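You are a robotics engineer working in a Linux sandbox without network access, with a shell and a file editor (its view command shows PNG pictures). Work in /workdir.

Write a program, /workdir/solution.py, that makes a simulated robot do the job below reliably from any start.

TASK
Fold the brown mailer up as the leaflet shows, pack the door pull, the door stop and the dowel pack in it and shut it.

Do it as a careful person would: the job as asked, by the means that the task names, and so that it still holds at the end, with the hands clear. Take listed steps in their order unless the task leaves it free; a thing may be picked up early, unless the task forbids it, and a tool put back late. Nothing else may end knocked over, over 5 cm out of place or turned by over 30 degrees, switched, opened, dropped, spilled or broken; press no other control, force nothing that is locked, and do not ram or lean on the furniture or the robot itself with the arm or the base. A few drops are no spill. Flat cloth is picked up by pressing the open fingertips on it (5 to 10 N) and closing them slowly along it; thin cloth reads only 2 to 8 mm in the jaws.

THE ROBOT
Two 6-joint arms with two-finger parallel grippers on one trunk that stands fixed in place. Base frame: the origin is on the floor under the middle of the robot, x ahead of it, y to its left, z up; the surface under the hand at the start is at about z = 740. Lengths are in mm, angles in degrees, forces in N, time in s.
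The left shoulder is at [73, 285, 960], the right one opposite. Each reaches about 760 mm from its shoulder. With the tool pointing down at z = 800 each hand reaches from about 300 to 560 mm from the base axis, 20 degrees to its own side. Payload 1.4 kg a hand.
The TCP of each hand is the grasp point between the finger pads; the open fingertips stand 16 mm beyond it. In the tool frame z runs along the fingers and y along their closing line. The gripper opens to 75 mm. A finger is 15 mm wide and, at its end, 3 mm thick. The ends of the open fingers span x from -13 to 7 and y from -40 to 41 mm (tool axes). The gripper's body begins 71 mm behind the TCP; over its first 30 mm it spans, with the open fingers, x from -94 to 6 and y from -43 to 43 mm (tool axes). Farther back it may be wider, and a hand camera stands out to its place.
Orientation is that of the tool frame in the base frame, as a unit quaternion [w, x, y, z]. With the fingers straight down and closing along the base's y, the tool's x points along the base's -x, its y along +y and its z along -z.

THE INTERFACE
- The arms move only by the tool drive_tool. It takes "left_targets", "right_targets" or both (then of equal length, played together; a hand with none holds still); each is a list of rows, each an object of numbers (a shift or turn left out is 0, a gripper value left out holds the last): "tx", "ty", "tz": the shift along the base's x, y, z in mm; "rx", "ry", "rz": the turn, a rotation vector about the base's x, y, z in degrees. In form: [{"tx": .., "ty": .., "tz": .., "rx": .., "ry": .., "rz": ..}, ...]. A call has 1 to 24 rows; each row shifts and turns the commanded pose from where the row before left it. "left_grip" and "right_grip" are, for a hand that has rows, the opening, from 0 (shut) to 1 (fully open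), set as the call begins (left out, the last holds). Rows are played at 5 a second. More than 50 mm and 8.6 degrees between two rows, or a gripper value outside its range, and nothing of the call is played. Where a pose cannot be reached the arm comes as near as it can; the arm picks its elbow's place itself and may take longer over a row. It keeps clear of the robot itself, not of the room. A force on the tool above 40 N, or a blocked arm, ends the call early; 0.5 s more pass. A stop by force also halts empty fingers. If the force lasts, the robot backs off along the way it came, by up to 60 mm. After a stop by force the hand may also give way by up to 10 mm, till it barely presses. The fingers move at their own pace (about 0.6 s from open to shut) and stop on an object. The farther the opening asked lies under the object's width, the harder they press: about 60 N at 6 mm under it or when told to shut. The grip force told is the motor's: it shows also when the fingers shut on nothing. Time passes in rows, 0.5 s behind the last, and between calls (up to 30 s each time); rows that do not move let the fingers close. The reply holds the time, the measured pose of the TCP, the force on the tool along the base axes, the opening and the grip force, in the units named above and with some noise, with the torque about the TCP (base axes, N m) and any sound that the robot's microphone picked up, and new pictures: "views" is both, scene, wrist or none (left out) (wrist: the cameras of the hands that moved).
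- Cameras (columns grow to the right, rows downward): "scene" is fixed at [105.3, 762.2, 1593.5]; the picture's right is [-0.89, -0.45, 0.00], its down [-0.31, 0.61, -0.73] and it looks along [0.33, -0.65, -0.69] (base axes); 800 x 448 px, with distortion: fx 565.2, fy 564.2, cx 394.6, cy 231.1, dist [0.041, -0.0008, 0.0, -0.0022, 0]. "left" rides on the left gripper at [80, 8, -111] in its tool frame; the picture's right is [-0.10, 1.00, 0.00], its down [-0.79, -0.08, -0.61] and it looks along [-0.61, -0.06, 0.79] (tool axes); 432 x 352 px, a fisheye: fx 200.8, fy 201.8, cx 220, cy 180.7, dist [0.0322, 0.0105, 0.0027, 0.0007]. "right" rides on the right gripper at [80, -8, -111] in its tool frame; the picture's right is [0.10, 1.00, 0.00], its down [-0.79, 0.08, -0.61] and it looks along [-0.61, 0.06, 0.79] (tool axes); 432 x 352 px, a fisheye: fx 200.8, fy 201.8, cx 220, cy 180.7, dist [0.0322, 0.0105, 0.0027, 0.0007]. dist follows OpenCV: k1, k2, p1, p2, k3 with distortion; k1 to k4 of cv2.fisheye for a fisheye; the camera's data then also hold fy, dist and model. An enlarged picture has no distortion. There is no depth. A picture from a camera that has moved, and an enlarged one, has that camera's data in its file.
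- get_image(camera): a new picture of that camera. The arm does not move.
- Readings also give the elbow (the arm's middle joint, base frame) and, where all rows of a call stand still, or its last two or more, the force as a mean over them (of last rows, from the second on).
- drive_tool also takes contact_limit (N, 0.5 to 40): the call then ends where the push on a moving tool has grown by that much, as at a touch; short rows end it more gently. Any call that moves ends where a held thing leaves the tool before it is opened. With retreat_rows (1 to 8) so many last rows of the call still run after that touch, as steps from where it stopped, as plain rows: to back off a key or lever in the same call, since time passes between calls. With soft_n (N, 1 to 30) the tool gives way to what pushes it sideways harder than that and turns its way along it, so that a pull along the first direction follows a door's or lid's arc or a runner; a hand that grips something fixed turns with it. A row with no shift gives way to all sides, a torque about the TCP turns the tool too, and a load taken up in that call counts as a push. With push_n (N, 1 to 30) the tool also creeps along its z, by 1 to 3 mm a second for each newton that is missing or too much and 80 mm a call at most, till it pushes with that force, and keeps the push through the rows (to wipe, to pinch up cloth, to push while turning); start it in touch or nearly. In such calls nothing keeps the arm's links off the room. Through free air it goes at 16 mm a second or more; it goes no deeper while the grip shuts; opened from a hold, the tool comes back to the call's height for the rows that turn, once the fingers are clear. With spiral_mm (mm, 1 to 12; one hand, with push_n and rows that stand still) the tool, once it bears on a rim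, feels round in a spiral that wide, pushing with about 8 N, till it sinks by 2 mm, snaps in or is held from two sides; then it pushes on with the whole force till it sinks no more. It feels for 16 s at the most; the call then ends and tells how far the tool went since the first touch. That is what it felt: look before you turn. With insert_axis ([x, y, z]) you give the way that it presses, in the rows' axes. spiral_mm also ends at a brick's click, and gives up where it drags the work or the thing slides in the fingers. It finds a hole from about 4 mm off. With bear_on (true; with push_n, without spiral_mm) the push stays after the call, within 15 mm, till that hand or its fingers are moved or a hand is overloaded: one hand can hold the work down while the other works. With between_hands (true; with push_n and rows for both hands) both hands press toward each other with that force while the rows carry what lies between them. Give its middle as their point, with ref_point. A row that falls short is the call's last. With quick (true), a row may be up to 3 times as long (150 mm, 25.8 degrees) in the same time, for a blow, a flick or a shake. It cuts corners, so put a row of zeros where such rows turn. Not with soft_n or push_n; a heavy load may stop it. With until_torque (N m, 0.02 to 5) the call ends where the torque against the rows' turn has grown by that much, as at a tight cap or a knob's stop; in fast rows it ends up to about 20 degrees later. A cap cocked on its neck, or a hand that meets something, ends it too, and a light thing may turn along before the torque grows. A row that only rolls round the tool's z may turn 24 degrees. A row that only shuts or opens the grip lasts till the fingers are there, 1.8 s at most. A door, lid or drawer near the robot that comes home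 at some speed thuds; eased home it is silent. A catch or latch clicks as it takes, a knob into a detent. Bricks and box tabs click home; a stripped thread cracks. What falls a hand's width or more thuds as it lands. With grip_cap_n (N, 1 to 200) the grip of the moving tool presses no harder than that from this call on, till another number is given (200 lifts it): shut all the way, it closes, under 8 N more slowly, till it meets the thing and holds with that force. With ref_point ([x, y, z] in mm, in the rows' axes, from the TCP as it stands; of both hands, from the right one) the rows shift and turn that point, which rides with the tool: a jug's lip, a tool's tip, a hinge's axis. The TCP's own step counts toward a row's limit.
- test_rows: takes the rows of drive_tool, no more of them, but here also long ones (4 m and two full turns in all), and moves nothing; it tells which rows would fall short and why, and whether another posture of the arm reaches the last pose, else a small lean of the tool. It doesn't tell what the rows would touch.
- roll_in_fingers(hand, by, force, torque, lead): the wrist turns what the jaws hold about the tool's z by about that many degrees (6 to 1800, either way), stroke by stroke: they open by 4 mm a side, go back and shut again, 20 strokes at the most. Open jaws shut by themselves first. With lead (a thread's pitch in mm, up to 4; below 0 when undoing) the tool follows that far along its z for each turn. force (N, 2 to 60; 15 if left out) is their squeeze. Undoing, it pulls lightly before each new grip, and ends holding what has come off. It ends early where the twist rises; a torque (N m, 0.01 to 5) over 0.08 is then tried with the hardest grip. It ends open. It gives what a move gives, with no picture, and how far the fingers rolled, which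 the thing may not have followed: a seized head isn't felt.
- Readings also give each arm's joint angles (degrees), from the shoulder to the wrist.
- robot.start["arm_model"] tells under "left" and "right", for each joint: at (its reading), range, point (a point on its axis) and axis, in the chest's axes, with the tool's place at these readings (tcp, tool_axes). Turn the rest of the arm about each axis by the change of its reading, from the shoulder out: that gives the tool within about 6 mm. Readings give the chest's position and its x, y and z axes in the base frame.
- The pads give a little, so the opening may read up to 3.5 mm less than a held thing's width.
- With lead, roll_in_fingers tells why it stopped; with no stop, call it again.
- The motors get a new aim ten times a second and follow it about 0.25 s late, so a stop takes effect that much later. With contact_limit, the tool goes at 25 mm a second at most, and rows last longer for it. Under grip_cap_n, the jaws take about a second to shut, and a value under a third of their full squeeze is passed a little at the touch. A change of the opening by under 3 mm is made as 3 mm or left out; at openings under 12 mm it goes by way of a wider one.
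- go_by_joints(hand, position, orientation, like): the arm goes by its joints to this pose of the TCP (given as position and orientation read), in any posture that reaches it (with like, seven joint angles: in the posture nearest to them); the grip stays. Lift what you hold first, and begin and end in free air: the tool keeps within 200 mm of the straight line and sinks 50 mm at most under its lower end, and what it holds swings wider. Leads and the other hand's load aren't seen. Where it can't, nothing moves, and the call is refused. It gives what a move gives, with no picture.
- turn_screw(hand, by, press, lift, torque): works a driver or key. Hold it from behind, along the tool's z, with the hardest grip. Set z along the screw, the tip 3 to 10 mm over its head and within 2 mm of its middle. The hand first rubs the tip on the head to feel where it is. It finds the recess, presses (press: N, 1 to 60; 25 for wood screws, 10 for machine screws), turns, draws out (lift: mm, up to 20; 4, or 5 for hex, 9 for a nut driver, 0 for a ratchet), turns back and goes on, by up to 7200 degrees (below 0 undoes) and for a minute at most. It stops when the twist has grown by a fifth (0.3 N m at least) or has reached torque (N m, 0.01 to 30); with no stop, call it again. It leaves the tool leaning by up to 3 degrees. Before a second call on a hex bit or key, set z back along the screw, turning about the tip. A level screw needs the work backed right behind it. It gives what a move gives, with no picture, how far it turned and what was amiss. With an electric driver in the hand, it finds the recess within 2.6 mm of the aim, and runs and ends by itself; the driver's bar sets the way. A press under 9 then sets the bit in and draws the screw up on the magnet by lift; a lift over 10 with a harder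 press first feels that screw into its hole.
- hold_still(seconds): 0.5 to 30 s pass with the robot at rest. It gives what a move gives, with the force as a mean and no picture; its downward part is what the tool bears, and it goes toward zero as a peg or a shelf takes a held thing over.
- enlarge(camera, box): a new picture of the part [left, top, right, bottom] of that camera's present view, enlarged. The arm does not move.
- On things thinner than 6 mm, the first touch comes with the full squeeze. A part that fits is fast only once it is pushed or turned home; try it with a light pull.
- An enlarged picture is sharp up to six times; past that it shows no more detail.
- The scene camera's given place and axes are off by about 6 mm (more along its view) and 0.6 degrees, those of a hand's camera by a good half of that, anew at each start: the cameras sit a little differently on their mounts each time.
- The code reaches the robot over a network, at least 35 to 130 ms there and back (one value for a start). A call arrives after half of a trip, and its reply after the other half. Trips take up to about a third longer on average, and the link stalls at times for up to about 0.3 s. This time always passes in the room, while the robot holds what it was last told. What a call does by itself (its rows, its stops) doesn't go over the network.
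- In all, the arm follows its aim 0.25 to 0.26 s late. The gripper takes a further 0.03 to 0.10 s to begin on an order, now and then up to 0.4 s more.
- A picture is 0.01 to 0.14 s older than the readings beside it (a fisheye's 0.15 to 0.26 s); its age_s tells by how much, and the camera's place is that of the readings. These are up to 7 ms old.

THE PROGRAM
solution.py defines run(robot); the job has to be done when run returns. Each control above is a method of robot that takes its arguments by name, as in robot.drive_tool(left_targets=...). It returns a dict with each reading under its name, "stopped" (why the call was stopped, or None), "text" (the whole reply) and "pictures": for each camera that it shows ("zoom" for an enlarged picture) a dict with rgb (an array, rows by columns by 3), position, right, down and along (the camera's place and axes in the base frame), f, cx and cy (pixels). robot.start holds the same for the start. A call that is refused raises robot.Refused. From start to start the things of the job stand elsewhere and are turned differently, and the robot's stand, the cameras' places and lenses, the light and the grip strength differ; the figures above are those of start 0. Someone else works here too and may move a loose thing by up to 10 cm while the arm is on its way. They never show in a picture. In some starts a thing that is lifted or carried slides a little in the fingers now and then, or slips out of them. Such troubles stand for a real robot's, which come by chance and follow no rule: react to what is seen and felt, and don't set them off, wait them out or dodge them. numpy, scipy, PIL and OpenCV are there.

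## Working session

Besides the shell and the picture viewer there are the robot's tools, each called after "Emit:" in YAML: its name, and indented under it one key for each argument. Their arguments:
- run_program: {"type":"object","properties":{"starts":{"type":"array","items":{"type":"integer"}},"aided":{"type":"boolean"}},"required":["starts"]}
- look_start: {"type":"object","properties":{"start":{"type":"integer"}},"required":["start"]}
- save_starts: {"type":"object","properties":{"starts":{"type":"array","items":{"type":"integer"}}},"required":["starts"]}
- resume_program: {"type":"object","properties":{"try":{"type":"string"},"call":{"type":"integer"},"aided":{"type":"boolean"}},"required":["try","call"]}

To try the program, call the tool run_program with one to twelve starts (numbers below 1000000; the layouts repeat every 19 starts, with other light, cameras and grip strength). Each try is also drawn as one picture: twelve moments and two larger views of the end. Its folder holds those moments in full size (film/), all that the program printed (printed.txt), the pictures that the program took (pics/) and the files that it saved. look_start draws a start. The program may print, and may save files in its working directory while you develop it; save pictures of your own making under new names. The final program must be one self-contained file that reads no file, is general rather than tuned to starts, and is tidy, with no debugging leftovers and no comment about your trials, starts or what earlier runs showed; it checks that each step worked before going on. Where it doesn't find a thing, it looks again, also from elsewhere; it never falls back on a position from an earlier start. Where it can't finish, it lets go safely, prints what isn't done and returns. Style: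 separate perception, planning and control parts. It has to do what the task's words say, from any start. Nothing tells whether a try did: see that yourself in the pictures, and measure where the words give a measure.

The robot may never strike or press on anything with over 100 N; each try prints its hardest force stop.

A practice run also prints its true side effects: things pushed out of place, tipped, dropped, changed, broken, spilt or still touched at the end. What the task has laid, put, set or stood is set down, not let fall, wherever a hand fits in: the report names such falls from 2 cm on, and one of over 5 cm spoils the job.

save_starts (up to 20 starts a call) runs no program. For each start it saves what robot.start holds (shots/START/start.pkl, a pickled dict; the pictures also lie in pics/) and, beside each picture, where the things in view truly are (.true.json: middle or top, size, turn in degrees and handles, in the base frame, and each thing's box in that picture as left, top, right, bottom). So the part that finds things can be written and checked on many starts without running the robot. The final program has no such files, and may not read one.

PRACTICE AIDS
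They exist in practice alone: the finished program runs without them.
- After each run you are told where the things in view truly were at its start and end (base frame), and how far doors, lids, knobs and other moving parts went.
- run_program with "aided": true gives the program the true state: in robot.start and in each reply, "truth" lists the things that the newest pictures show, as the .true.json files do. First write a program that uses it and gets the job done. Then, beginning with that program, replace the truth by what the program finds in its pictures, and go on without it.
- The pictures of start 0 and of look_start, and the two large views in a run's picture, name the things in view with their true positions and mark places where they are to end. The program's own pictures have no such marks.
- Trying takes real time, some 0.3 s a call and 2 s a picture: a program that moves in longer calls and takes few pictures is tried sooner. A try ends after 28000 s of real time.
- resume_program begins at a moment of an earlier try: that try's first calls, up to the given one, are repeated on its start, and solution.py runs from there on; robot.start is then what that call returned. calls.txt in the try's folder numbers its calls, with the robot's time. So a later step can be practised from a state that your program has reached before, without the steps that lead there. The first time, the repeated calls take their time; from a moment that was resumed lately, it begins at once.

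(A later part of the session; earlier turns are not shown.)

```bash
cd /workdir; cat f/bench.py f/control.py
```

```text
from planning import *

REACH = 730
FIRM = 40


class Bench(Rig):
    """The robot with its cameras, and what it knows of the table and the things on it."""

    def __init__(self, robot):
        super().__init__(robot)
        self.cameras = {arm: HandCamera(arm, robot.start) for arm in self.arms}
        self.box = self.table = None
        self.wares, self.locked = {}, set()
        self.views, self.doubts, self.shift, self.lead_of = [], {}, 12, {}
        self.rounds = 0

    def obstacles(self, but=None):
        things = [self.box, self.table, *(ware for name, ware in self.wares.items() if name != but)]
        return np.vstack([np.zeros((1, 3)), *(thing.cloud() for thing in things if thing)])

    def shoot(self, arm):
        picture = self.call('get_image', camera=arm.name)['pictures'][arm.name]
        return self.cameras[arm].view(picture, self.other(arm))

    def shoot_from(self, arm, place, rot):
        arm.use()
        self.travel(arm, place, rot)
        self.go(still=3)
        return self.shoot(arm)

    def views_of(self, arm, target, distance, count=3):
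        """Pictures of a target from one place after another."""
        other = self.other(arm)
        arm.use()
        poses = viewpoints(arm, target, distance, cKDTree(self.obstacles()), other.spheres(other.wanted))
        for pose in islice(poses, 0, 2 * count, 2):
            yield self.shoot_from(arm, *pose)

    def find_blank(self):
        """Rough pose of the flat blank, from where the hands are or else from over the table."""
        def sighting(view):
            blank = search_blank(view)
            return register(view, blank)[1], blank

        fitting, blank = max((sighting(self.shoot(arm)) for arm in self.arms), key=lambda found: found[0])
        self.rest(*self.arms)
        for arm in self.arms:
            for pose in survey_poses(arm)[:2]:
                if fitting < 100:
                    fitting, blank = sighting(self.shoot_from(arm, *pose))
            self.rest(arm)
        require(fitting >= 100, 'the mailer is not to be seen')
        return blank

    def calibrate(self):
        """Learn where the hands and their cameras truly are, with the flat blank as the pattern."""
        blank, sightings = self.find_blank(), []
        self.rounds += 1
        for arm in self.arms:
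            camera, lags, views = self.cameras[arm], [], []
            target = (blank.point((0, 50, 0)) + (400, 90 * arm.side, TABLE)) / 2
            for pose in calibration_poses(arm, target, 10, self.rounds):
                view, fitting = sight_blank(self.shoot_from(arm, *pose), blank)
                lags.append(arm.wanted - arm.q)
                if fitting > 100:
                    views.append(view)
                    sightings.append((camera, arm.q, view))
            require(len(views) >= 6, 'the mailer is not seen well enough')
            arm.bias = arm.bias + 0.7 * np.mean(lags, 0)
            camera.learn_table(views, blank)
            self.rest(arm)
        blank, misfit = fit_arms(sightings, blank)
        require(misfit < 2.5, 'the views of the mailer do not agree')
        self.box = blank

    def survey(self, arms):
        views = []
        for arm in arms:
            views += [self.shoot_from(arm, *pose) for pose in survey_poses(arm)]
            views.append(self.shoot_from(arm, *arm.home))
        return views

    def candidates(self, views, name, near=None):
        """Where a ware seems to lie within reach, off the other wares."""
        others = [ware for other, ware in self.wares.items() if other != name]
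        return [ware for ware in find_wares(views, name, self.box, self.table, near)
                if np.linalg.norm(ware.origin - self.nearer(ware).base) < REACH
                and all(np.linalg.norm(ware.origin - other.origin) > 20 for other in others)]

    def nearer(self, ware):
        return self.left if ware.y > 0 else self.right

    def close_look(self, ware):
        """A ware as it is seen from close by, at or near a place, or None."""
        arm = self.nearer(ware)
        self.rest(self.other(arm))
        arm.open(JAW)
        for view in self.views_of(arm, ware.origin, 270, 2):
            for found in self.candidates([view], ware.name, ware):
                return found
        return None

    def locate(self, name):
        """Look for a ware where it last lay, and else all over the table."""
        found = self.wares.get(name) and self.close_look(self.wares[name])
        if not found:
            self.wares.pop(name, None)
            self.rest(*self.arms)
            guesses = self.candidates(self.survey(self.arms), name)
            found = next(filter(None, map(self.close_look, guesses[:3])), None)
        require(found, f'the {name} is not to be found')
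        self.wares[name] = found
        return found

    def expect(self, folds=None, doubt=0, shift=12):
        """The mailer has been touched: these folds should now be so, give or take a doubt."""
        if self.views:
            self.views, self.doubts, self.shift = [], {}, 0
        self.box = self.box.folded(folds or {})
        self.doubts.update(dict.fromkeys(folds or {}, doubt))
        self.shift = max(self.shift, shift)

    def loose(self):
        """The panels that stand off the table and can still swing."""
        return [name for name, face in zip(PANELS, self.box.faces())
                if face[:, 2].max() > TABLE + 25 and name not in self.locked | {'base'}]

    def absorb(self, view):
        """Fit the mailer to a new view, with those taken since it was touched; tells whether it was found."""
        doubts = {**dict.fromkeys(self.loose(), 7), **{name: doubt for name, doubt in self.doubts.items() if doubt}}
        fit = fit_mailer(self.box, [*self.views[-2:], view], doubts, self.shift)
        if fit.quality >= 0.68:
            self.box, self.views, self.lead_of = fit.box, fit.taken, fit.lead
        return fit.quality >= 0.68

    def inspect(self, arm, panel='base'):
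        """Look at the mailer, unless it has been seen since it was touched, and again till a panel's fold is clear."""
        def clear():
            return self.views and self.lead_of.get(panel, np.inf) > 12

        if panel != 'base':
            self.doubts[panel] = max(self.doubts.get(panel, 0), 20)
        spot = (dict(zip(PANELS, self.box.faces()))[panel].mean(0) + self.box.point((0, 0, 40))) / 2
        for view in () if clear() else self.views_of(arm, spot, 330):
            if self.absorb(view) and clear():
                break
        require(self.views, 'the mailer cannot be made out')
        return self.box

    def glance(self, arm):
        """Play what is queued and check, from where the hand then is, that the mailer is still in its place."""
        before = self.box
        self.go(still=3)
        require(self.absorb(self.shoot(arm)) and self.box.apart(before) < 25, 'the mailer is not where it was')
        return self.box

    def press_on(self, arm, place, force):
        """Queue a gentle landing on a place below, and a push on it."""
        arm.line(place + 12 * UP, speed=70)
        arm.line(place, speed=20)
        arm.line(force=-force * UP, rows=4)

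    def approach(self, arm, place, rot, gap, distance=55):
        """Queue the way to a spot so far behind a pose, along the fingers."""
        arm.use()
        arm.open(gap)
        self.travel(arm, place - distance * rot[:, 2], rot)

    def nip(self, arms, squeeze):
        """Shut the fingers on card, and make sure that it is between them."""
        for arm in arms:
            arm.open(0)
        self.go(still=5, grip_cap_n=squeeze)
        require(all(0.9 < arm.gap < 6 for arm in arms), 'the fingers missed the card')

    def release(self, arm, gap, back):
        """Let go of a panel and draw the fingers off it."""
        arm.relax(2)
        self.go()
        arm.open(gap)
        self.go(still=2)
        arm.shift(back=back)

    def lead(self, grips, goal, rows, ease=True):
        """Queue the moves of hands that grip panels, and so take the mailer to another state."""
        start, poses = self.box, {arm: arm.planned() for arm in grips}
        for part in eased(rows) if ease else np.arange(1, rows + 1) / rows:
            state = start.toward(goal, part)
            for arm, panel in grips.items():
                arm.row(*riding(poses[arm], start.frames[panel], state.frames[panel]), NO_FORCE)
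        self.box = goal
        self.expect()

    def back_away(self, arm):
        """Let go of any card, and leave by the way that is most free."""
        arm.relax(2)
        if 0.9 < arm.gap < 30 and not len(arm.cargo):
            self.release(arm, arm.gap + 20, 0)
        arm.use()
        things, (place, rot) = cKDTree(self.obstacles()), arm.planned()

        def freedom(shift):
            found = [arm.solve(place + part * shift, rot, arm.wanted) for part in (0.3, 0.6, 1)]
            return sum(min(arm.room(q, things), 30) - 3 * miss for q, miss in found)

        if arm.adrift or arm.room(arm.wanted, things) < 20:
            ways = [up * UP - back * rot[:, 2] for up, back in ((0, 70), (50, 50), (80, 0), (15, 15))]
            arm.shift(max(ways, key=freedom), speed=70)
        self.go()
        if arm.adrift:
            self.anchor(arm)
from perception import *

NO_FORCE = np.zeros(3)
SHELF = 162, 852
ESCAPES = (0, 0), (60, 0), (130, 0), (210, 0), (290, 0), (20, 70), (90, 90)


class Setback(Exception):
    """A step did not go as planned."""


def require(condition, complaint):
    if not condition:
        raise Setback(complaint)


@lru_cache(None)
def hand_spheres(gap):
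    """Centres, in the tool frame, and radii of spheres that cover the gripper and its camera."""
    spheres = [(x, s * (gap / 2 + r / 2), FINGERTIP - h, r) for s in (1, -1)
               for h, back, r in ((4, -4, 4), (12, -10, 4), (22, -17, 5), (36, -30, 8), (52, -48, 11), (64, -70, 12))
               for x in np.linspace(back, 6.5 - r, 1 + int((6.5 - back) / (1.6 * r)))]
    wide = max(41, gap / 2 + 22) - 12
    spheres += [(x, y, -70, 14) for x in np.linspace(-82, -6, 5) for y in np.linspace(-wide, wide, 5)]
    spheres += [(-44, 0, z, 38) for z in (-100, -130, -160)] + [(x, 0, -128, 12) for x in (10, 30, 50)]
    return np.array(spheres + [(88, 0, -120, 26)])


def shelf_distance(points):
    return np.hypot(np.maximum(points[:, 0] - SHELF[0], 0), np.maximum(points[:, 2] - SHELF[1], 0))


def spacing(spheres, others):
    """Distance of each sphere from the nearest of some others."""
    return (np.linalg.norm(spheres[0][:, None] - others[0], axis=-1) - others[1]).min(1) - spheres[1]


class Arm:
    """Turns wanted fingertip poses and forces into joint aims that allow for soft joints, friction and play."""
    STIFFNESS = np.array([80, 80, 80, 10, 10, 10.0])
    FRICTION = np.array([0.35, 1.25, 0.88, 0.7, 0.82, 0.52])
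    PLAY = np.array([0.19, 0.06, 0.05, 0.08, 0.1, 0.0])

    def __init__(self, name, start):
        self.name = name
        self.side = 1 if name == 'left' else -1
        self.stated = self.chain = Chain(start['arm_model'][name])
        self.base = self.stated.points[0] * [1, 1, 0] + TABLE * UP
        self.bias = np.array([0, 0, -0.25, 0, 0, 0])
        self.point = np.array([0, 0, FINGERTIP])
        self.cargo = np.zeros((0, 4))
        self.grip = None
        self.adrift = False
        self.read(start)
        self.restart()

    def read(self, reply):
        rough = np.array(reply[self.name + '_joint angles'])[Chain.JOINTS]
        self.reading = self.stated.solve(np.array(reply[self.name + '_position']),
                                         from_quat(reply[self.name + '_orientation']), rough, steps=4)[0]
        self.gap = reply[self.name + '_finger_gap']

    def restart(self):
        """Plan on from where the arm stands."""
        self.aim = self.wanted = self.farthest = self.reading
        self.sense, self.trim = np.zeros(6), np.zeros(6)
        self.force = NO_FORCE
        self.queue = []
        self.played()

    def played(self):
        self.last_played = self.wanted, self.farthest, self.sense, self.trim, self.force

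    def cancel(self):
        """Forget the rows that have not been played."""
        self.wanted, self.farthest, self.sense, self.trim, self.force = self.last_played
        self.queue, self.grip = [], None

    @property
    def q(self):
        """The joint angles, which trail their motors by the play."""
        return self.reading - self.PLAY * self.last_played[2]

    def pose(self, q=None):
        """Place of the working point, and the tool axes."""
        tcp, rot = self.chain.pose(self.q if q is None else q)
        return tcp + rot @ self.point, rot

    def planned(self):
        return self.pose(self.wanted)

    def solve(self, place, rot, q):
        return self.chain.solve(place - rot @ self.point, rot, q)

    def posture(self, place, rot):
        """Joint readings for a pose, wherever the arm stands now, and by how much they miss it."""
        azimuth = heading(place - self.base)
        likely, best = -to_rotvec(leaning(azimuth).T @ rot)[2], None
        for roll in sorted((0, -80, 80), key=lambda roll: abs(roll - likely))[:2]:
            found = self.solve(place, rot, np.array([azimuth, 50, 60, 40, 90, roll]))
            best = found if best is None or found[1] < best[1] else best
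            if best[1] < 0.1:
                break
        return best

    def margin(self, q):
        """Degrees left to the nearest joint limit."""
        return np.abs(q[:, None] - self.chain.range).min()

    def spheres(self, q, gap=None):
        """Centres and radii of spheres that cover the arm from the elbow on, with what it carries."""
        tcp, rot, points, directions = self.chain.links(q)
        gap = max(self.gap, (self.grip or 0) * JAW) if gap is None else gap
        hand = np.r_[hand_spheres(round(gap)), self.cargo]
        links = np.r_[np.linspace(points[2], points[3], 9), [points[4], points[4] - 42 * directions[4]]]
        return np.r_[tcp + hand[:, :3] @ rot.T, links], np.r_[hand[:, 3], np.full(len(links), 38)]

    def room(self, q, things, beside=None, beyond=0, gap=None):
        """Least distance of the arm, from so far behind the fingertips on, to things, table, shelf and other arm."""
        points, sizes = self.spheres(q, gap)
        counted = np.linalg.norm(points - self.pose(q)[0], axis=1) >= beyond
        points, sizes = points[counted], sizes[counted]
        room = (np.min([things.query(points)[0], points[:, 2] - TABLE, shelf_distance(points)], 0) - sizes).min()
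        return room if beside is None else min(room, spacing((points, sizes), beside).min() - 20)

    def step(self, q, force):
        moved = q - self.farthest
        self.sense = np.where((moved * self.sense <= 0) & (np.abs(moved) > 0.15), np.sign(moved), self.sense)
        self.farthest = np.where(moved * self.sense > 0, q, self.farthest)
        self.wanted, self.force = q, force
        self.send(self.FRICTION * self.sense)

    def torque(self, force, at):
        """What the joints must give for a force at some point."""
        _, _, points, directions = self.chain.links(self.wanted)
        return np.cross(directions, at - points) @ force / 1000

    def send(self, lead, counter=NO_FORCE, at=NO_FORCE):
        torque = self.torque(self.force, self.planned()[0]) + self.torque(counter, at)
        aim = self.wanted + self.bias + self.trim + lead + self.PLAY * self.sense + np.degrees(torque / self.STIFFNESS)
        self.queue.append(np.clip(aim, self.chain.range[:, 0] + 0.3, self.chain.range[:, 1] - 0.3))

    def brace(self, counter=NO_FORCE, at=NO_FORCE):
        """Queue a row in which the arm stands firm in its friction and answers a force at some point."""
        self.send(0, counter, at)

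    def line(self, place=None, rot=None, force=None, speed=120, spin=35, rows=1):
        """Queue a straight move of the working point, ending with this force on what it touches."""
        p0, r0 = self.planned()
        f0 = self.force
        shift = np.zeros(3) if place is None else place - p0
        swing = np.zeros(3) if rot is None else to_rotvec(rot @ r0.T)
        force = f0 if force is None else np.asarray(force, float)
        rows = int(max(rows, np.ceil(5 * max(np.linalg.norm(shift) / speed, np.linalg.norm(swing) / spin) - 0.02)))
        for f in np.arange(1, rows + 1) / rows:
            q, miss = self.solve(p0 + f * shift, from_rotvec(f * swing) @ r0, self.wanted)
            require(miss < 15, f'the {self.name} arm cannot reach there')
            self.step(q, f0 + f * (force - f0))

    def press(self, force, rows=4):
        """Queue a push from where the arm stands, with enough in hand for the friction of the joints."""
        needed = np.degrees(self.torque(force, self.planned()[0]) / self.STIFFNESS) / self.FRICTION
        self.sense, self.farthest = np.where(np.abs(needed) > 0.7, np.sign(needed), self.sense), self.wanted
        self.line(force=force, rows=rows)

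    def row(self, place, rot=None, force=None):
        """Queue a move that takes a single row, to keep in step with the other arm."""
        self.line(place, rot, force, speed=np.inf, spin=np.inf)

    def shift(self, by=NO_FORCE, back=0, **options):
        """Queue a straight move by so much, and so far back along the fingers."""
        place, rot = self.planned()
        self.line(place + by - back * rot[:, 2], **options)

    def route(self, stations):
        """Postures, a row apart, of an eased move by the joints through some postures."""
        stations = np.array([self.wanted, *stations])
        poses = [self.pose(q) for q in stations]
        rows = [0.01 + max(np.abs(qb - qa).max() / 6, np.linalg.norm(b[0] - a[0]) / 32,
                           np.linalg.norm(to_rotvec(b[1] @ a[1].T)) / 6)
                for qa, qb, a, b in zip(stations, stations[1:], poses, poses[1:])]
        marks, count = np.r_[0, np.cumsum(rows)], 3 + int(sum(rows))
        at = marks[-1] * (1 - cos(180 * np.arange(1, count + 1) / count)) / 2
        return np.stack([np.interp(at, marks, joint) for joint in stations.T], 1)

    def correct(self):
        """Queue a nudge that takes out what is left of the error at the end of a free move."""
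        error = self.wanted - self.q
        sense = np.where(np.abs(error) > 0.1, np.sign(error), self.sense)
        nudge = np.where(np.abs(error) > 0.1, error + 0.8 * (self.FRICTION + self.PLAY) * (sense - self.sense), 0)
        self.queue.append(self.aim + nudge)
        self.sense, self.farthest = sense, self.wanted

    def stiffen(self):
        """Lean against whatever load has pushed the arm off its plan."""
        self.trim = np.clip(self.trim + 0.8 * (self.wanted - self.q), -9, 9)

    def relax(self, rows=3):
        """Queue rows in which the arm stops pressing and leaning."""
        force, trim = self.force, self.trim
        for f in np.linspace(1, 0, rows + 1)[1:]:
            self.trim = f * trim
            self.step(self.wanted, f * force)

    def use(self, finger=None, gap=None):
        """Work with the middle of the fingertips, or with the one fingertip that lies toward a direction."""
        gap = self.gap if gap is None else gap
        across = 0 if finger is None else np.sign(self.planned()[1][:, 1] @ finger) * gap / 2
        self.point = np.array([0, across, FINGERTIP])

    def open(self, gap):
        self.grip = float(np.clip(gap / JAW, 0, 1))

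    @property
    def home(self):
        """Where the arm waits: high, on its own side and out of the other's way."""
        return np.array([250, 470 * self.side, 960.0]), leaning(35 * self.side)


class Rig:
    """Plays the queued moves of both arms."""

    def __init__(self, robot):
        self.robot = robot
        self.left, self.right = self.arms = Arm('left', robot.start), Arm('right', robot.start)
        self.clicks = 0

    def other(self, arm):
        return self.left if arm is self.right else self.right

    def call(self, control, **arguments):
        try:
            reply = getattr(self.robot, control)(**arguments)
        except self.robot.Refused as refusal:
            raise Setback(f'the robot refused: {refusal}')
        if 'left_position' in reply:
            for arm in self.arms:
                arm.read(reply)
        self.clicks += sum(line.count('click') for line in reply['text'].splitlines() if 'heard' in line)
        return reply

    def go(self, still=0, **options):
        """Play what is queued, and then so many rows that stand still."""
        arms = [arm for arm in self.arms if arm.queue or arm.grip is not None]
        if not arms:
            return self.wait(still / 5) if still else None
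        rows = {arm: [] for arm in arms}
        for i in range(max(1, *(len(arm.queue) for arm in arms)) + still):
            steps = {}
            for arm in arms:
                p0, r0 = arm.stated.pose(arm.aim)
                arm.aim = arm.queue[i] if i < len(arm.queue) else arm.aim
                p1, r1 = arm.stated.pose(arm.aim)
                steps[arm] = np.r_[p1 - p0, to_rotvec(r1 @ r0.T)]
            parts = 1 + int(max(max(np.linalg.norm(s[:3]) / 49, np.linalg.norm(s[3:]) / 8.5) for s in steps.values()))
            for arm in arms:
                rows[arm] += [dict(zip(('tx', 'ty', 'tz', 'rx', 'ry', 'rz'), (steps[arm] / parts).tolist()))] * parts
        options.update({arm.name + '_grip': arm.grip for arm in arms if arm.grip is not None})
        for arm in arms:
            arm.queue, arm.grip = [], None
            arm.played()
        try:
            for i in range(0, len(rows[arms[0]]), 24):
                targets = {arm.name + '_targets': rows[arm][i:i + 24] for arm in arms}
                reply = self.call('drive_tool', **targets, **options)
                require(not reply['stopped'] and 'short' not in reply['text'], 'a move was cut short')
        except Setback:
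            for arm in arms:
                arm.restart()
                arm.adrift = True
            raise

    def wait(self, seconds):
        self.call('hold_still', seconds=max(0.5, seconds))

    def anchor(self, arm):
        """In free air, tell the robot anew where the arm is to be, since a stop leaves that uncertain."""
        tcp, rot = arm.stated.pose(arm.aim)
        x, y, z, w = Rotation.from_matrix(rot).as_quat().tolist()
        self.call('go_by_joints', hand=arm.name, position=tcp.tolist(), orientation=[w, x, y, z],
                  like=np.insert(arm.aim, 2, 0).tolist())
        arm.adrift = False

    def obstacles(self):
        return np.zeros((1, 3))

    def travel(self, arm, place, rot):
        """Queue a move through free air, by the shortest of some ways that keeps clear of everything."""
        goal, miss = arm.posture(place, rot)
        require(miss < 15, f'the {arm.name} arm cannot reach there')
        things, other = cKDTree(self.obstacles()), self.other(arm)
        beside, start = other.spheres(other.wanted), arm.planned()[0]
        at_start, at_goal = (arm.room(q, things, beside) for q in (arm.wanted, goal))

        def raised(q, height, back):
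            p, r = arm.pose(q)
            return arm.solve(p + height * UP - back * r[:, 2], r, q)[0]

        def ways():
            yield []
            home = arm.posture(*arm.home)[0]
            outs, ins = ([raised(q, *escape) for escape in ESCAPES] for q in (arm.wanted, goal))
            yield from sorted(([a, *via, b] for via in ([], [home], [raised(home, 130, 0)]) for a in outs for b in ins),
                              key=lambda way: np.abs(np.diff([arm.wanted, *way, goal], axis=0)).max(1).sum())

        def lack(q):
            here = arm.pose(q)[0]
            need = min(30, at_start + 0.2 * np.linalg.norm(here - start), at_goal + 0.2 * np.linalg.norm(here - place))
            return (need - arm.room(q, things, beside)) * 20 / max(need, 12)

        least, best = 14, None
        for way in ways():
            route, worst = arm.route([*way, goal]), 0
            for q in route[np.argsort(np.arange(len(route)) % 4, kind='stable')]:
                worst = max(worst, lack(q))
                if worst >= least:
                    break
            else:
                least, best = worst, route
            if least < 3:
                break
        require(best is not None, f'the {arm.name} arm finds no free way')
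        arm.trim = np.zeros(6)
        for q in best:
            arm.step(q, NO_FORCE)

    def settle(self, arm, tolerance=1.5):
        """Play what is queued and bring the arm onto its planned place."""
        self.go(still=2)
        for _ in range(3):
            if np.linalg.norm(arm.pose()[0] - arm.planned()[0]) > tolerance:
                arm.correct()
                self.go(still=2)

    def rest(self, *arms):
        """Send arms to where they wait; one that finds the other in its way goes last."""
        for turns_left, arm in zip(range(len(arms) * 2 - 2, -1, -1), arms * 2):
            arm.use()
            if np.linalg.norm(arm.planned()[0] - arm.home[0]) > 5:
                try:
                    self.travel(arm, *arm.home)
                except Setback:
                    if turns_left < 2:
                        raise
                self.go()
```

```bash
cd /workdir; cat f/planning.py
```

```text
from control import *


def hand(azimuth, dip, roll=0):
    """Tool orientation with the fingers toward an azimuth and down by an angle."""
    return leaning(azimuth, 90 - dip, roll)


def blend(keys, at):
    """Tool orientation between keys of (parameter, orientation)."""
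    marks = [key[0] for key in keys]
    return Slerp(marks, Rotation.from_matrix([key[1] for key in keys]))(np.clip(at, marks[0], marks[-1])).as_matrix()


def eased(count):
    """Parts of a way, from just after its start to its end, that begin and end gently."""
    return (1 - cos(180 * np.arange(1, count + 1) / count)) / 2


def riding(pose, frame, goal):
    """Where a pose comes to if it rides along from one frame (rotation, shift) to another."""
    rot = goal[0] @ frame[0].T
    return goal[1] + rot @ (pose[0] - frame[1]), rot @ pose[1]


class Half:
    """The mailer's frame for figures that hold for the right hand and, mirrored, for the left."""

    def __init__(self, box, side):
        self.box, self.flip = box, np.array([-side, 1, 1])

    def at(self, u, v, z):
        return self.box.point(self.flip * (u, v, z))

    def way(self, u, v, z):
        return self.box.rot @ (self.flip * (u, v, z))

    def tool(self, rot):
        return self.box.rot @ (self.flip[:, None] * rot * self.flip[[1, 0, 2]])


class Pinch:
    """The first lift of a flat wall: the open hand stands astride it, nips its edge and tilts about its crease."""
    TILT = 60

    def __init__(self, edge, outward, slack, shut):
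        self.edge, self.outward, self.slack, self.shut = edge, outward, slack, shut

    def tool(self, box, tilt):
        return box.rot @ axes(self.outward * sin(tilt) - UP * cos(tilt), U)

    def pose(self, box, tilt):
        """The middle of the fingertips while the inner one is on the crease."""
        across = (self.outward * cos(tilt) + UP * sin(tilt)) * JAW / 2
        return box.point(np.array([*self.edge, CARD]) - JAW * self.outward + across), self.tool(box, tilt)


class Push:
    """Shut fingertips that turn a panel; the path has rows of (angle, u, v, distance from the panel, force)."""

    def __init__(self, panel, path, hands, side=-1):
        self.panel, self.path, self.hands, self.side = panel, np.array(path, float), hands, side

    def at(self, box, angle, like=None):
        """Place, tool axes and force at an angle; like is the angle whose spot on the panel is used."""
        u, v, off, force = (np.interp(like or angle, self.path[:, 0], column) for column in self.path.T[1:])
        place, panel = box.folded({self.panel: angle}).on(self.panel, -self.side * u, v, off)
        return place, Half(box, self.side).tool(blend(self.hands, angle)), force * panel[:, 2]


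def wall_pinch(box, wall, table):
    """The back wall is lifted by its ear, the front wall at a place where the table bears the outer finger."""
    if wall == 'back':
        return Pinch((120, 134), V, 4, 50)
    u = max((40, -40), key=lambda u: min(25, table.inset(box.point((u, -146, 0)))))
    return Pinch((u, -136.5), -V, 7, 64)


BACK_PUSH = Push(
    'back', [(17, 65, 272, 24, 0.5), (42, 65, 272, 13, 1), (63, 65, 189, 9, 1.2), (85, 65, 150, 8, 2),
             (110, 60, 118, 7, 2.5), (142, 55, 116, 4, 4)],
    [(17, axes((-0.9, -0.1, -0.42), (0, -1, 0.1))), (45, axes((-0.9, -0.25, -0.3), (0, -0.7, 0.7))),
     (70, axes((-0.8, -0.45, -0.35), (0, -0.9, 0.45))), (110, axes((-0.5, -0.5, -0.7), (0, -1, -0.1))),
     (160, axes((-0.2, -0.1, -1), (0, -1, 0)))])
FRONT_PUSH = Push(
    'front', [(22, -45, -122, 12, 0), (70, -45, -120, 6, 2), (142, -45, -117, 3, 4)],
    [(24, axes(slope(68, 44), U)), (70, axes(slope(64, 48), U)), (145, axes(slope(55, 56), (1, -0.6, 0)))])
EAR_HANDS = {'back': [(-30, hand(207, 28, 89)), (55, hand(182, 35, 100)), (143, hand(138, 35, 101))],
             'front': [(-30, hand(135, 52, -10)), (60, hand(162, 41, 0)), (143, hand(175, 43, 35))]}


def ear_push(arm, wall):
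    v, last = (84, 84) if wall == 'back' else (-100, -94)
    path = [(-10, 151, v, 6, 0), (40, 151, v, 6, 0.9), (90, 150, v, 6, 1.2), (145, 153, last, 3, 1.8)]
    return Push(f'{arm.name} {wall} ear', path, EAR_HANDS[wall], arm.side)


def base_hold(box, wall):
    """Where the other hand holds the base down while a wall is pushed up."""
    spot, rot = ((-8, -32, CARD), hand(108, 45, 100)) if wall == 'back' else ((38, 26, CARD), hand(165, 76, -15))
    return box.point(spot), box.rot @ rot


def face_grip(box, panel, u, v, angle, side):
    """Fingers on both faces of a panel: they come from outside at an angle to u, the camera lies on that side."""
    place, rot = box.on(panel, u, v)
    return place, axes(-rot @ [cos(angle), sin(angle), 0], side * rot @ [sin(angle), -cos(angle), 0])


def wall_grip(box, arm):
    return face_grip(box, 'front', -55 * arm.side, -112, -90 - 25 * arm.side, arm.side)


def wing_grip(box, arm):
    return face_grip(box, f'{arm.name} wing', -143 * arm.side, 222, 90 + 43 * arm.side, -arm.side)


def tuck_end_grip(box):
    return face_grip(box, 'tuck', 42, 307.4, 62, 1)


def tuck_side_grip(box):
    return face_grip(box, 'tuck', -85, 302.4, 193, 1)


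def back_ear_grip(box, arm):
    dip = np.interp(box.folds['back'], [57, 91], [66, 48])
    place, rot = box.on(f'{arm.name} back ear', -148 * arm.side, 108)
    normal, fingers = rot[:, 2], box.rot @ slope(90, dip)
    fingers = unit(fingers - normal * (fingers @ normal))
    camera = np.cross(normal, fingers)
    return place, axes(fingers, camera * np.sign(camera @ box.rot @ slope(-90, 90 - dip)))


def lid_touch(box, u, reach, off):
    """Shut fingertips on the back of the lid, so far from its hinge; also gives the way into the lid."""
    place, rot = box.on('lid', u, 137 + reach, off)
    return place, box.rot @ hand(104, 62, 10), rot[:, 2]


def roll_tool(half, dip):
    """The hand that rolls a side over: it points inward and down, a little toward the back."""
    return half.tool(axes(slope(180, dip) * cos(20) + V * sin(20), -V))


def top_press(half, v, height):
    return half.at(104, v, height), half.tool(axes(slope(90, 70), U))


ROLL_V = -15
ROLL_PATH = [(205, 55, 30, 0, 0, 0), (191, 79, 30, 55, 0, 0), (149, 102, 30, 55, -0.5, 0.5),
             (135, 106, 30, 44, -0.6, 0.3), (122, 104, 30, 44, -0.8, 0), (104, 103, 35, 44, -1, 0),
             (90, 95, 50, 44, -1, -1), (80, 84, 70, 44, 0, -2), (74, 66, 85, 44, 0.5, -2.5),
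             (72, 48, 95, 44, 1.5, -2), (76, 30, 102, 44, 2, -1.5), (84, 16, 107, 44, 2.5, -1)]
TUCK_PATH = [(79, 0, 0, 3), (62, 22, 2.5, 3), (55, 50, 3, 3.5), (52, 82, 3, 3.5), (50.5, 100, 3, 3.5),
             (49.5, 108, 3, 3.5), (48.5, 116, 3, 3.5), (57, 114, 1.5, 3), (65, 112, 1, 3)]

WALLS_UP = {'front': 85, 'back': 88}
SIDES_UP = {f'{side} {panel}': 90 for side in ('left', 'right')
            for panel in ('front ear', 'back ear', 'outer', 'top', 'inner')}
OPEN_BOX = {'front': 90, 'back': 90, **SIDES_UP}


def wings_at(wings, lid):
    return {'left wing': wings, 'right wing': wings, 'lid': lid}


def wall_moments(box, left, right, table):
    """Some telling moments of the work at one spot: the mailer, and (arm, place, tool axes, gap) for each hand."""
    for wall, tilt in product(('front', 'back'), (-5, Pinch.TILT)):
        yield box, [(right, *wall_pinch(box, wall, table).pose(box, tilt), JAW)]
    for angle in (17, 45, 85, 110):
        hands = [(right, *BACK_PUSH.at(box, angle)[:2], 0), (left, *base_hold(box, 'back'), 0)]
        yield box.folded({'back': angle}), hands
    box = box.folded(WALLS_UP)
    for angle in (22, 70, 149):
        yield box, [(left, *FRONT_PUSH.at(box, angle)[:2], 0), (right, *base_hold(box, 'front'), 0)]
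    yield box, [(left, *wall_grip(box, left), 40)]


def ear_moments(box, arm, holder, wall):
    box = box.folded(WALLS_UP)
    for angle in (-35, 20, 80, 142):
        yield box, [(arm, *ear_push(arm, wall).at(box, angle)[:2], 0), (holder, *wall_grip(box, holder), 3)]


def side_moments(box, arm, holder):
    yield from ear_moments(box, arm, holder, 'front')
    box = box.folded(WALLS_UP)
    half = Half(box, arm.side)
    for u, z, dip, gap in ((290, 8, 30, 0), (238, 7, 30, 0), (135, 85, 30, 44), (100, 17, 107, 24)):
        yield box, [(arm, half.at(u, ROLL_V, z), roll_tool(half, dip), gap), (holder, *wall_grip(box, holder), 3)]


def wing_moments(box, left, right):
    for wings, lid in ((0, 0), (50, 0), (96, 0), (96, 39)):
        state = box.folded({**OPEN_BOX, **wings_at(wings, lid)})
        yield state, [(arm, *wing_grip(state, arm), 3) for arm in (left, right)]


def handover_moments(box, left, right):
    box = box.folded({**OPEN_BOX, **wings_at(90, 40)})
    yield box, [(arm, *wing_grip(box, arm), 3) for arm in (left, right)]
    yield box, [(left, *wing_grip(box, left), 3), (right, *tuck_end_grip(box), 3)]
    yield box, [(right, *tuck_end_grip(box.folded({'lid': 62})), 3)]


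def tuck_moments(box, left, right):
    box = box.folded({**OPEN_BOX, **wings_at(90, 79)})
    yield box, [(left, *tuck_side_grip(box), 3), (right, *tuck_end_grip(box), 3)]
    for lid, tuck, _, _ in TUCK_PATH[::2]:
        state = box.folded({'lid': lid, 'tuck': tuck})
        yield state, [(left, *tuck_side_grip(state), 3), (right, *lid_touch(state, -15, 36, 2)[:2], 0)]


def lack(need, have):
    return max(0.0, need - np.min(have, initial=np.inf))


def headroom(table, points):
    """Distance from the things that stand on the table; they lean back, so high points have a little more."""
    return table.clearance(points) + 0.15 * np.maximum(points[:, 2] - TABLE, 0)


def mailer_shortfalls(box, table):
    cloud = box.cloud()[::3]
    yield lack(22, headroom(table, cloud))
    yield lack(MAILER_NEAREST, cloud[:, 0])
    yield lack(0, table.inset(box.point(fill(PANELS['base']['outline'], 200))))


def hand_shortfalls(box, hands, table):
    bodies, card = [], (box.cloud()[::2], 0)
    for arm, place, rot, gap in hands:
        q, miss = arm.posture(place, rot)
        points, sizes = arm.spheres(q, gap)
        bodies.append((points, sizes))
        yield 2 * miss + 2 * lack(5.5, arm.margin(q))
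        yield lack(20, headroom(table, points) - sizes) + lack(8, shelf_distance(points) - sizes)
        yield lack(15, table.inset(points[points[:, 2] < TABLE + 9]))
        yield lack(-3, spacing((points[-5:], sizes[-5:]), card))
    if len(bodies) == 2:
        yield lack(16, spacing(*bodies))


def shortfalls(moments, table):
    """By how much, in millimetres and degrees, the moments lack reach, support or distance from other things."""
    moments = list(moments)
    for box in dict.fromkeys(box for box, _ in moments):
        yield from mailer_shortfalls(box, table)
    for box, hands in moments:
        yield from hand_shortfalls(box, hands, table)


def choose_spot(moments, nominal, table):
    """The pose of the mailer, near a nominal one, at which the moments fall least short."""
    offsets = np.array(list(product(range(-90, 91, 15), range(-135, 136, 15), (0, -6, 6, -12, 12))))
    strays = np.linalg.norm(offsets * [1, 1, 3], axis=1) / 12
    least, best = np.inf, None
    for i in np.argsort(strays):
        box, cost = Mailer(*(nominal + offsets[i])), strays[i]
        if cost >= least:
            break
        for shortfall in shortfalls(moments(box), table):
            cost += shortfall
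            if cost >= least:
                break
        else:
            least, best = cost, box
    return best


def ground_covered(moments):
    """The points at which the mailer or a hand comes low enough to meet something that lies on the table."""
    for box, hands in moments:
        yield box.cloud()[box.cloud()[:, 2] < TABLE + 35]
        for arm, place, rot, gap in hands:
            points, sizes = arm.spheres(arm.posture(place, rot)[0], gap)
            yield points[points[:, 2] - sizes < TABLE + 30]


MAILER_NEAREST = 112


class Layout:
    """The spots on the table at which each part of the work is done, and the ground that the work needs."""

    def __init__(self, table, left, right):
        stages = {'walls': ((400, -40, -130), partial(wall_moments, left=left, right=right, table=table)),
                  'wings': ((440, 0, -90), partial(wing_moments, left=left, right=right)),
                  'handover': ((522, 15, -86), partial(handover_moments, left=left, right=right)),
                  'tuck': ((582, -180, -70), partial(tuck_moments, left=left, right=right))}
        for arm, holder in ((left, right), (right, left)):
            stages[f'{arm.name} back ear'] = ((425, 0, -90 + 16 * arm.side),
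                                              partial(ear_moments, arm=arm, holder=holder, wall='back'))
            stages[f'{arm.name} side'] = ((440, -20 * arm.side, -90 - 2 * arm.side),
                                          partial(side_moments, arm=arm, holder=holder))
        self.stages = stages
        self.spots = {name: choose_spot(moments, nominal, table) for name, (nominal, moments) in stages.items()}
        self.ground = np.vstack([points for name, (_, moments) in stages.items()
                                 for points in ground_covered(moments(self.spots[name]))])


NOOKS = np.array([(s * u, v, 0) for s in (1, -1) for u, v in ((170, -70), (170, 70), (122, 141), (99, 260))])
NOOK_MOUTHS = np.array([slope(90 + s * (a - 90), 0) for s in (1, -1) for a in (-45, 45, 14, 48)])
NOOK_PAIRS = np.array([(i, j) for i, j in permutations(range(len(NOOKS)), 2)
                       if min(NOOK_MOUTHS[[i, j]] @ unit(NOOKS[i] - NOOKS[j]) * [1, -1]) > cos(40)])
BLANK_MIDDLE = np.array([0, 48, 0])


def nook_margins(tracks, arms, table):
    """For pairs of nooks in the blank's rim that face each other, how well fingertips can stand in them."""
    ground = np.minimum(table.inset(tracks) - 10, table.clearance(tracks) - 55)
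    left, right = (np.min([ground, 235 - np.abs(np.linalg.norm(tracks - arm.base, axis=-1) - 430),
                           tracks[..., 0] - 205], 0)[:, nooks] for arm, nooks in zip(arms, NOOK_PAIRS.T))
    return np.min([left, right, tracks[:, NOOK_PAIRS[:, 0], 1] - tracks[:, NOOK_PAIRS[:, 1], 1] - 40], 0)


def slide_path(start, goal, arms, table):
    """States of the flat blank, a small step apart, on its best way to a goal; it may be turned at a third place."""
    def path(corners):
        steps = [np.linspace(a, b, 2 + int(max(np.linalg.norm((b - a)[:2]) / 12, abs((b - a)[2]) / 2.5)))[1:]
                 for a, b in zip(corners, corners[1:]) if np.abs(b - a).max() > 1]
        return np.vstack([corners[:1], *steps])

    def cost(states):
        def tracks(points):
            c, s, (u, v, _) = cos(states[:, 2:]), sin(states[:, 2:]), (points - BLANK_MIDDLE).T
            return np.stack([states[:, :1] + c * u - s * v, states[:, 1:2] + s * u + c * v, TABLE + 0 * c * u], -1)

        rim = tracks(RIM_POINT[BLANK_RIM][::4])
        lacks = [25 - table.clearance(rim).min(1), MAILER_NEAREST + 10 - rim[..., 0].min(1),
                 15 - minimum_filter1d(nook_margins(tracks(NOOKS + 10 * NOOK_MOUTHS), arms, table), 3, 0).max(1)]
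        return len(states) + np.maximum(lacks, 0).sum()

    first, last = (box.point(BLANK_MIDDLE)[:2] for box in (start, goal))
    spin = wrap(goal.yaw - start.yaw)
    ways = []
    for end in start.yaw + np.array([spin, spin - 360 * np.sign(spin)][:1 + (abs(spin) > 130)]):
        ways.append([(*first, start.yaw), (*last, end)])
        for middle in product(range(390, 571, 20), range(-200, 151, 35)):
            ways += [[(*first, start.yaw), (*middle, start.yaw), (*middle, end), (*last, end)],
                     [(*first, start.yaw), (*middle, (start.yaw + end) / 2), (*last, end)]]
    best = min((path(np.array(way)) for way in ways), key=cost)
    return [Mailer(*(np.array([x, y, 0]) - turn(UP, yaw) @ BLANK_MIDDLE)[:2], yaw) for x, y, yaw in best]


def pressing(arm, place):
    """Tool axes for shut fingertips on the table: far off they lean out, near the robot the camera turns aside."""
    out = (place - arm.base)[:2]
    azimuth = np.interp(place[0], [250, 330], [-90 * arm.side if out[1] * arm.side < 0 else heading(out), heading(out)])
    return leaning(azimuth, np.interp(np.linalg.norm(out), [270, 430, 665], [0, 12, 46]))


def plan_stroke(path, arms, table):
    """A nook for each hand, and the first part of a path along which the fingertips in them can take the blank."""
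    tracks = np.array([box.point(NOOKS + 10 * NOOK_MOUTHS) for box in path])
    margins, strokes = nook_margins(tracks, arms, table), []
    for slack, (nooks, margin) in product((0, 35), zip(NOOK_PAIRS, margins.T)):
        def fails(k):
            hands = [(arm, place, pressing(arm, place), 0) for arm, place in zip(arms, tracks[k, nooks])]
            return max(hand_shortfalls(path[k], hands, table)) > 5

        count = np.argmin([*(margin > -slack), False])
        count = next(filter(fails, range(0, count, 5)), count)
        while count and fails(count - 1):
            count -= 1
        if count >= min(4, len(path)):
            strokes.append((count + min(margin[:count].mean(), 60) / 20 - 10 * slack, list(nooks), path[:count]))
    require(strokes, 'the mailer cannot be slid to where it is to be folded')
    return max(strokes, key=lambda stroke: stroke[0])[1:]


def viewpoints(arm, target, distance, things, beside):
    """Free hand poses from which the camera faces a target, the steepest and most direct first."""
    for dip, swing in sorted(product((68, 58, 46, 34), (0, 30, -30, 60, -60)), key=lambda v: abs(v[1]) / 2 - v[0]):
        azimuth = heading(target - arm.base) + swing * arm.side
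        rot = leaning(azimuth, 71 - dip)
        place = target - distance * slope(azimuth, dip) + rot @ (-80, 0, 111 + FINGERTIP)
        q, miss = arm.posture(place, rot)
        if miss < 0.5 and arm.margin(q) > 3 and arm.room(q, things, beside) > 25:
            yield place, rot


def calibration_poses(arm, target, count, seed):
    """Varied hand poses from which the camera faces a target."""
    spread, poses = np.random.default_rng(seed), []
    for _ in range(600):
        azimuth = heading(target - arm.base)
        rot = from_rotvec([*spread.uniform(-32, 32, 2), 0]) @ leaning(azimuth, 8, spread.uniform(-95, 95))
        place = target + [*spread.uniform(-40, 40, 2), 0] - rot @ unit([-0.35, 0, 1]) * spread.uniform(240, 380)
        place = place + rot @ (-80, 0, 111 + FINGERTIP)
        if 290 < place[0] < 490 and -70 < place[1] * arm.side < 300 and place[2] > TABLE + 100:
            q, miss = arm.posture(place, rot)
            if miss < 0.5 and arm.margin(q) > 8:
                poses.append((q[5], place, rot))
        if len(poses) == count:
            break
    return [pose[1:] for pose in sorted(poses, key=lambda pose: pose[0])]


def survey_poses(arm):
    """Hand poses from which the camera sees its side of the table."""
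    return [(np.array([x, y * arm.side, 1020.0]), leaning(azimuth * arm.side, tilt, -roll * arm.side))
            for x, y, azimuth, tilt, roll in
            ((330, 180, -20, 12, -85), (400, 150, -15, 28, 0), (390, 400, 15, 28, 0), (310, 430, 25, 12, 85))]


def ware_grip(ware, end, tilt, lean=0, gap=0):
    """Fingers across a ware; the hand tilts toward one of its ends, which lifts the fingers' backs, and may lean."""
    along = end * slope(ware.yaw + ware.twist, 0)
    rot = turn(along, lean) @ axes(-UP * cos(tilt) - along * sin(tilt), along)
    height = 3.5 + 6.5 * sin(tilt) + gap / 2 * abs(sin(lean))
    return ware.point(ware.grip + height * UP) - along * (6 * sin(tilt) - 2), rot


def ware_release(ware, end, tilt, lean):
    """The grip on a ware that is rolled about its length, so that just its lowest edge is on the floor."""
    place, rot = ware_grip(ware, end, tilt)
    roll = turn(end * slope(ware.yaw + ware.twist, 0), lean)
    lowest = ((ware.point(ware.corners) - place) @ roll.T + place)[..., 2].min()
    return place + (ware.origin[2] - lowest) * UP, roll @ rot


def opening(ware, lean):
    return min(JAW, ware.width + (30 if abs(lean) < 10 else 18))


def packed(ware, box, stop_side):
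    """The ways in which a ware may lie in the box: the pull in front, behind it the stop and the pack end to end."""
    sides = (1, -1) if stop_side is None else (stop_side,)
    slots = {'door pull': [(0, -21, 0)] + [(0, -21, 180)] * (ware.lie % 2),
             'door stop': [(47 * side, 9, 90 + 97 * side) for side in sides],
             'dowel pack': [(-47 * side, 31, direction) for side in sides for direction in (0, 180)]}
    for u, v, direction in slots[ware.name]:
        yaw = box.yaw + direction - ware.twist
        yield ware.at(*(box.point((u, v, 0)) - turn(UP, yaw) @ ware.grip)[:2], yaw, TABLE + CARD)


def parked(ware, arm, ground, others, table):
    """Ways in which a ware may lie handy for an arm and off the ground that the work needs, each with its cost."""
    ground, others, found = cKDTree(ground[:, :2]), cKDTree(others[:, :2]), []
    for radius, azimuth, askew in product(range(280, 461, 30), range(0, 80, 5), range(-90, 91, 30)):
        azimuth *= arm.side
        goal = ware.at(*(arm.base + radius * slope(azimuth, 0))[:2], azimuth + askew + 90 - 90 * arm.side)
        cloud = goal.cloud()[::2]
        off_ground = ground.query(cloud[:, :2])[0]
        cost = 4 * (lack(25, off_ground) + lack(40, others.query(cloud[:, :2])[0]) + lack(20, table.inset(cloud))
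                    + lack(20, table.elbow_room(cloud)))
        cost += lack(60, off_ground) / 3 + np.linalg.norm(goal.origin - ware.origin) / 20 + (abs(askew) > 60) * 6
        found.append((cost, goal))
    return found


def drawn_in(ware, arm, others):
    """A shift along the table that brings a far ware within easy reach without meeting anything, or None."""
    others, cloud = cKDTree(others[:, :2]), ware.cloud()[:, :2]
    for reach, swerve in product((480, 520), (0, 15, -15, 30, -30)):
        way = slope(heading(arm.base - ware.origin) + swerve, 0)
        shift = way * (np.linalg.norm(ware.origin - arm.base) - reach) / cos(1.15 * swerve)
        if shift @ way > 15 and all(others.query(cloud + f * shift[:2])[0].min() > 12 for f in (0.3, 0.6, 1)):
            return shift
    return None


def least_of(options, known, further, bound):
    """The option whose known and further costs are least, if they are under a bound, and their sum."""
    best = None
    for option in sorted(options, key=known)[:40]:
        if known(option) >= bound:
            break
        total = known(option) + further(option)
        if total < bound:
            bound, best = total, option
    return bound, best


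class Transfer:
    """The best way for an arm to take a ware and to set it down in one of some poses, each given with its cost."""

    def __init__(self, arm, ware, goals, things, put_leans=(0,)):
        def strain(pose, gap):
            q, miss = arm.posture(*pose)
            return 5 * miss + 2 * lack(8, arm.margin(q)) + 2 * lack(2, arm.room(q, things, beyond=22, gap=gap))

        self.cost = np.inf
        leans = (0, 7, -7) if ware.width > 30 else (0, 8, -8, 16, -16, 24, -24)
        for end, tilt in product((1, -1), (18, 10, 28, 38)):
            taking, lean = least_of(
                leans, lambda lean: abs(lean) / 2 + abs(tilt - 18) / 4,
                lambda lean: strain(ware_grip(ware, end, tilt, lean, opening(ware, lean)), opening(ware, lean)),
                self.cost)
            total, way = least_of(
                product(goals, put_leans), lambda way: taking + way[0][0] + abs(way[1]) / 3,
                lambda way: strain(ware_release(way[0][1], end, tilt, way[1]), ware.width + 6), self.cost)
            if way is not None:
                (known, self.goal), self.put_lean = way
                self.cost, self.end, self.tilt, self.lean = total, end, tilt, lean
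                self.taking, self.putting = taking, total - taking - known
```

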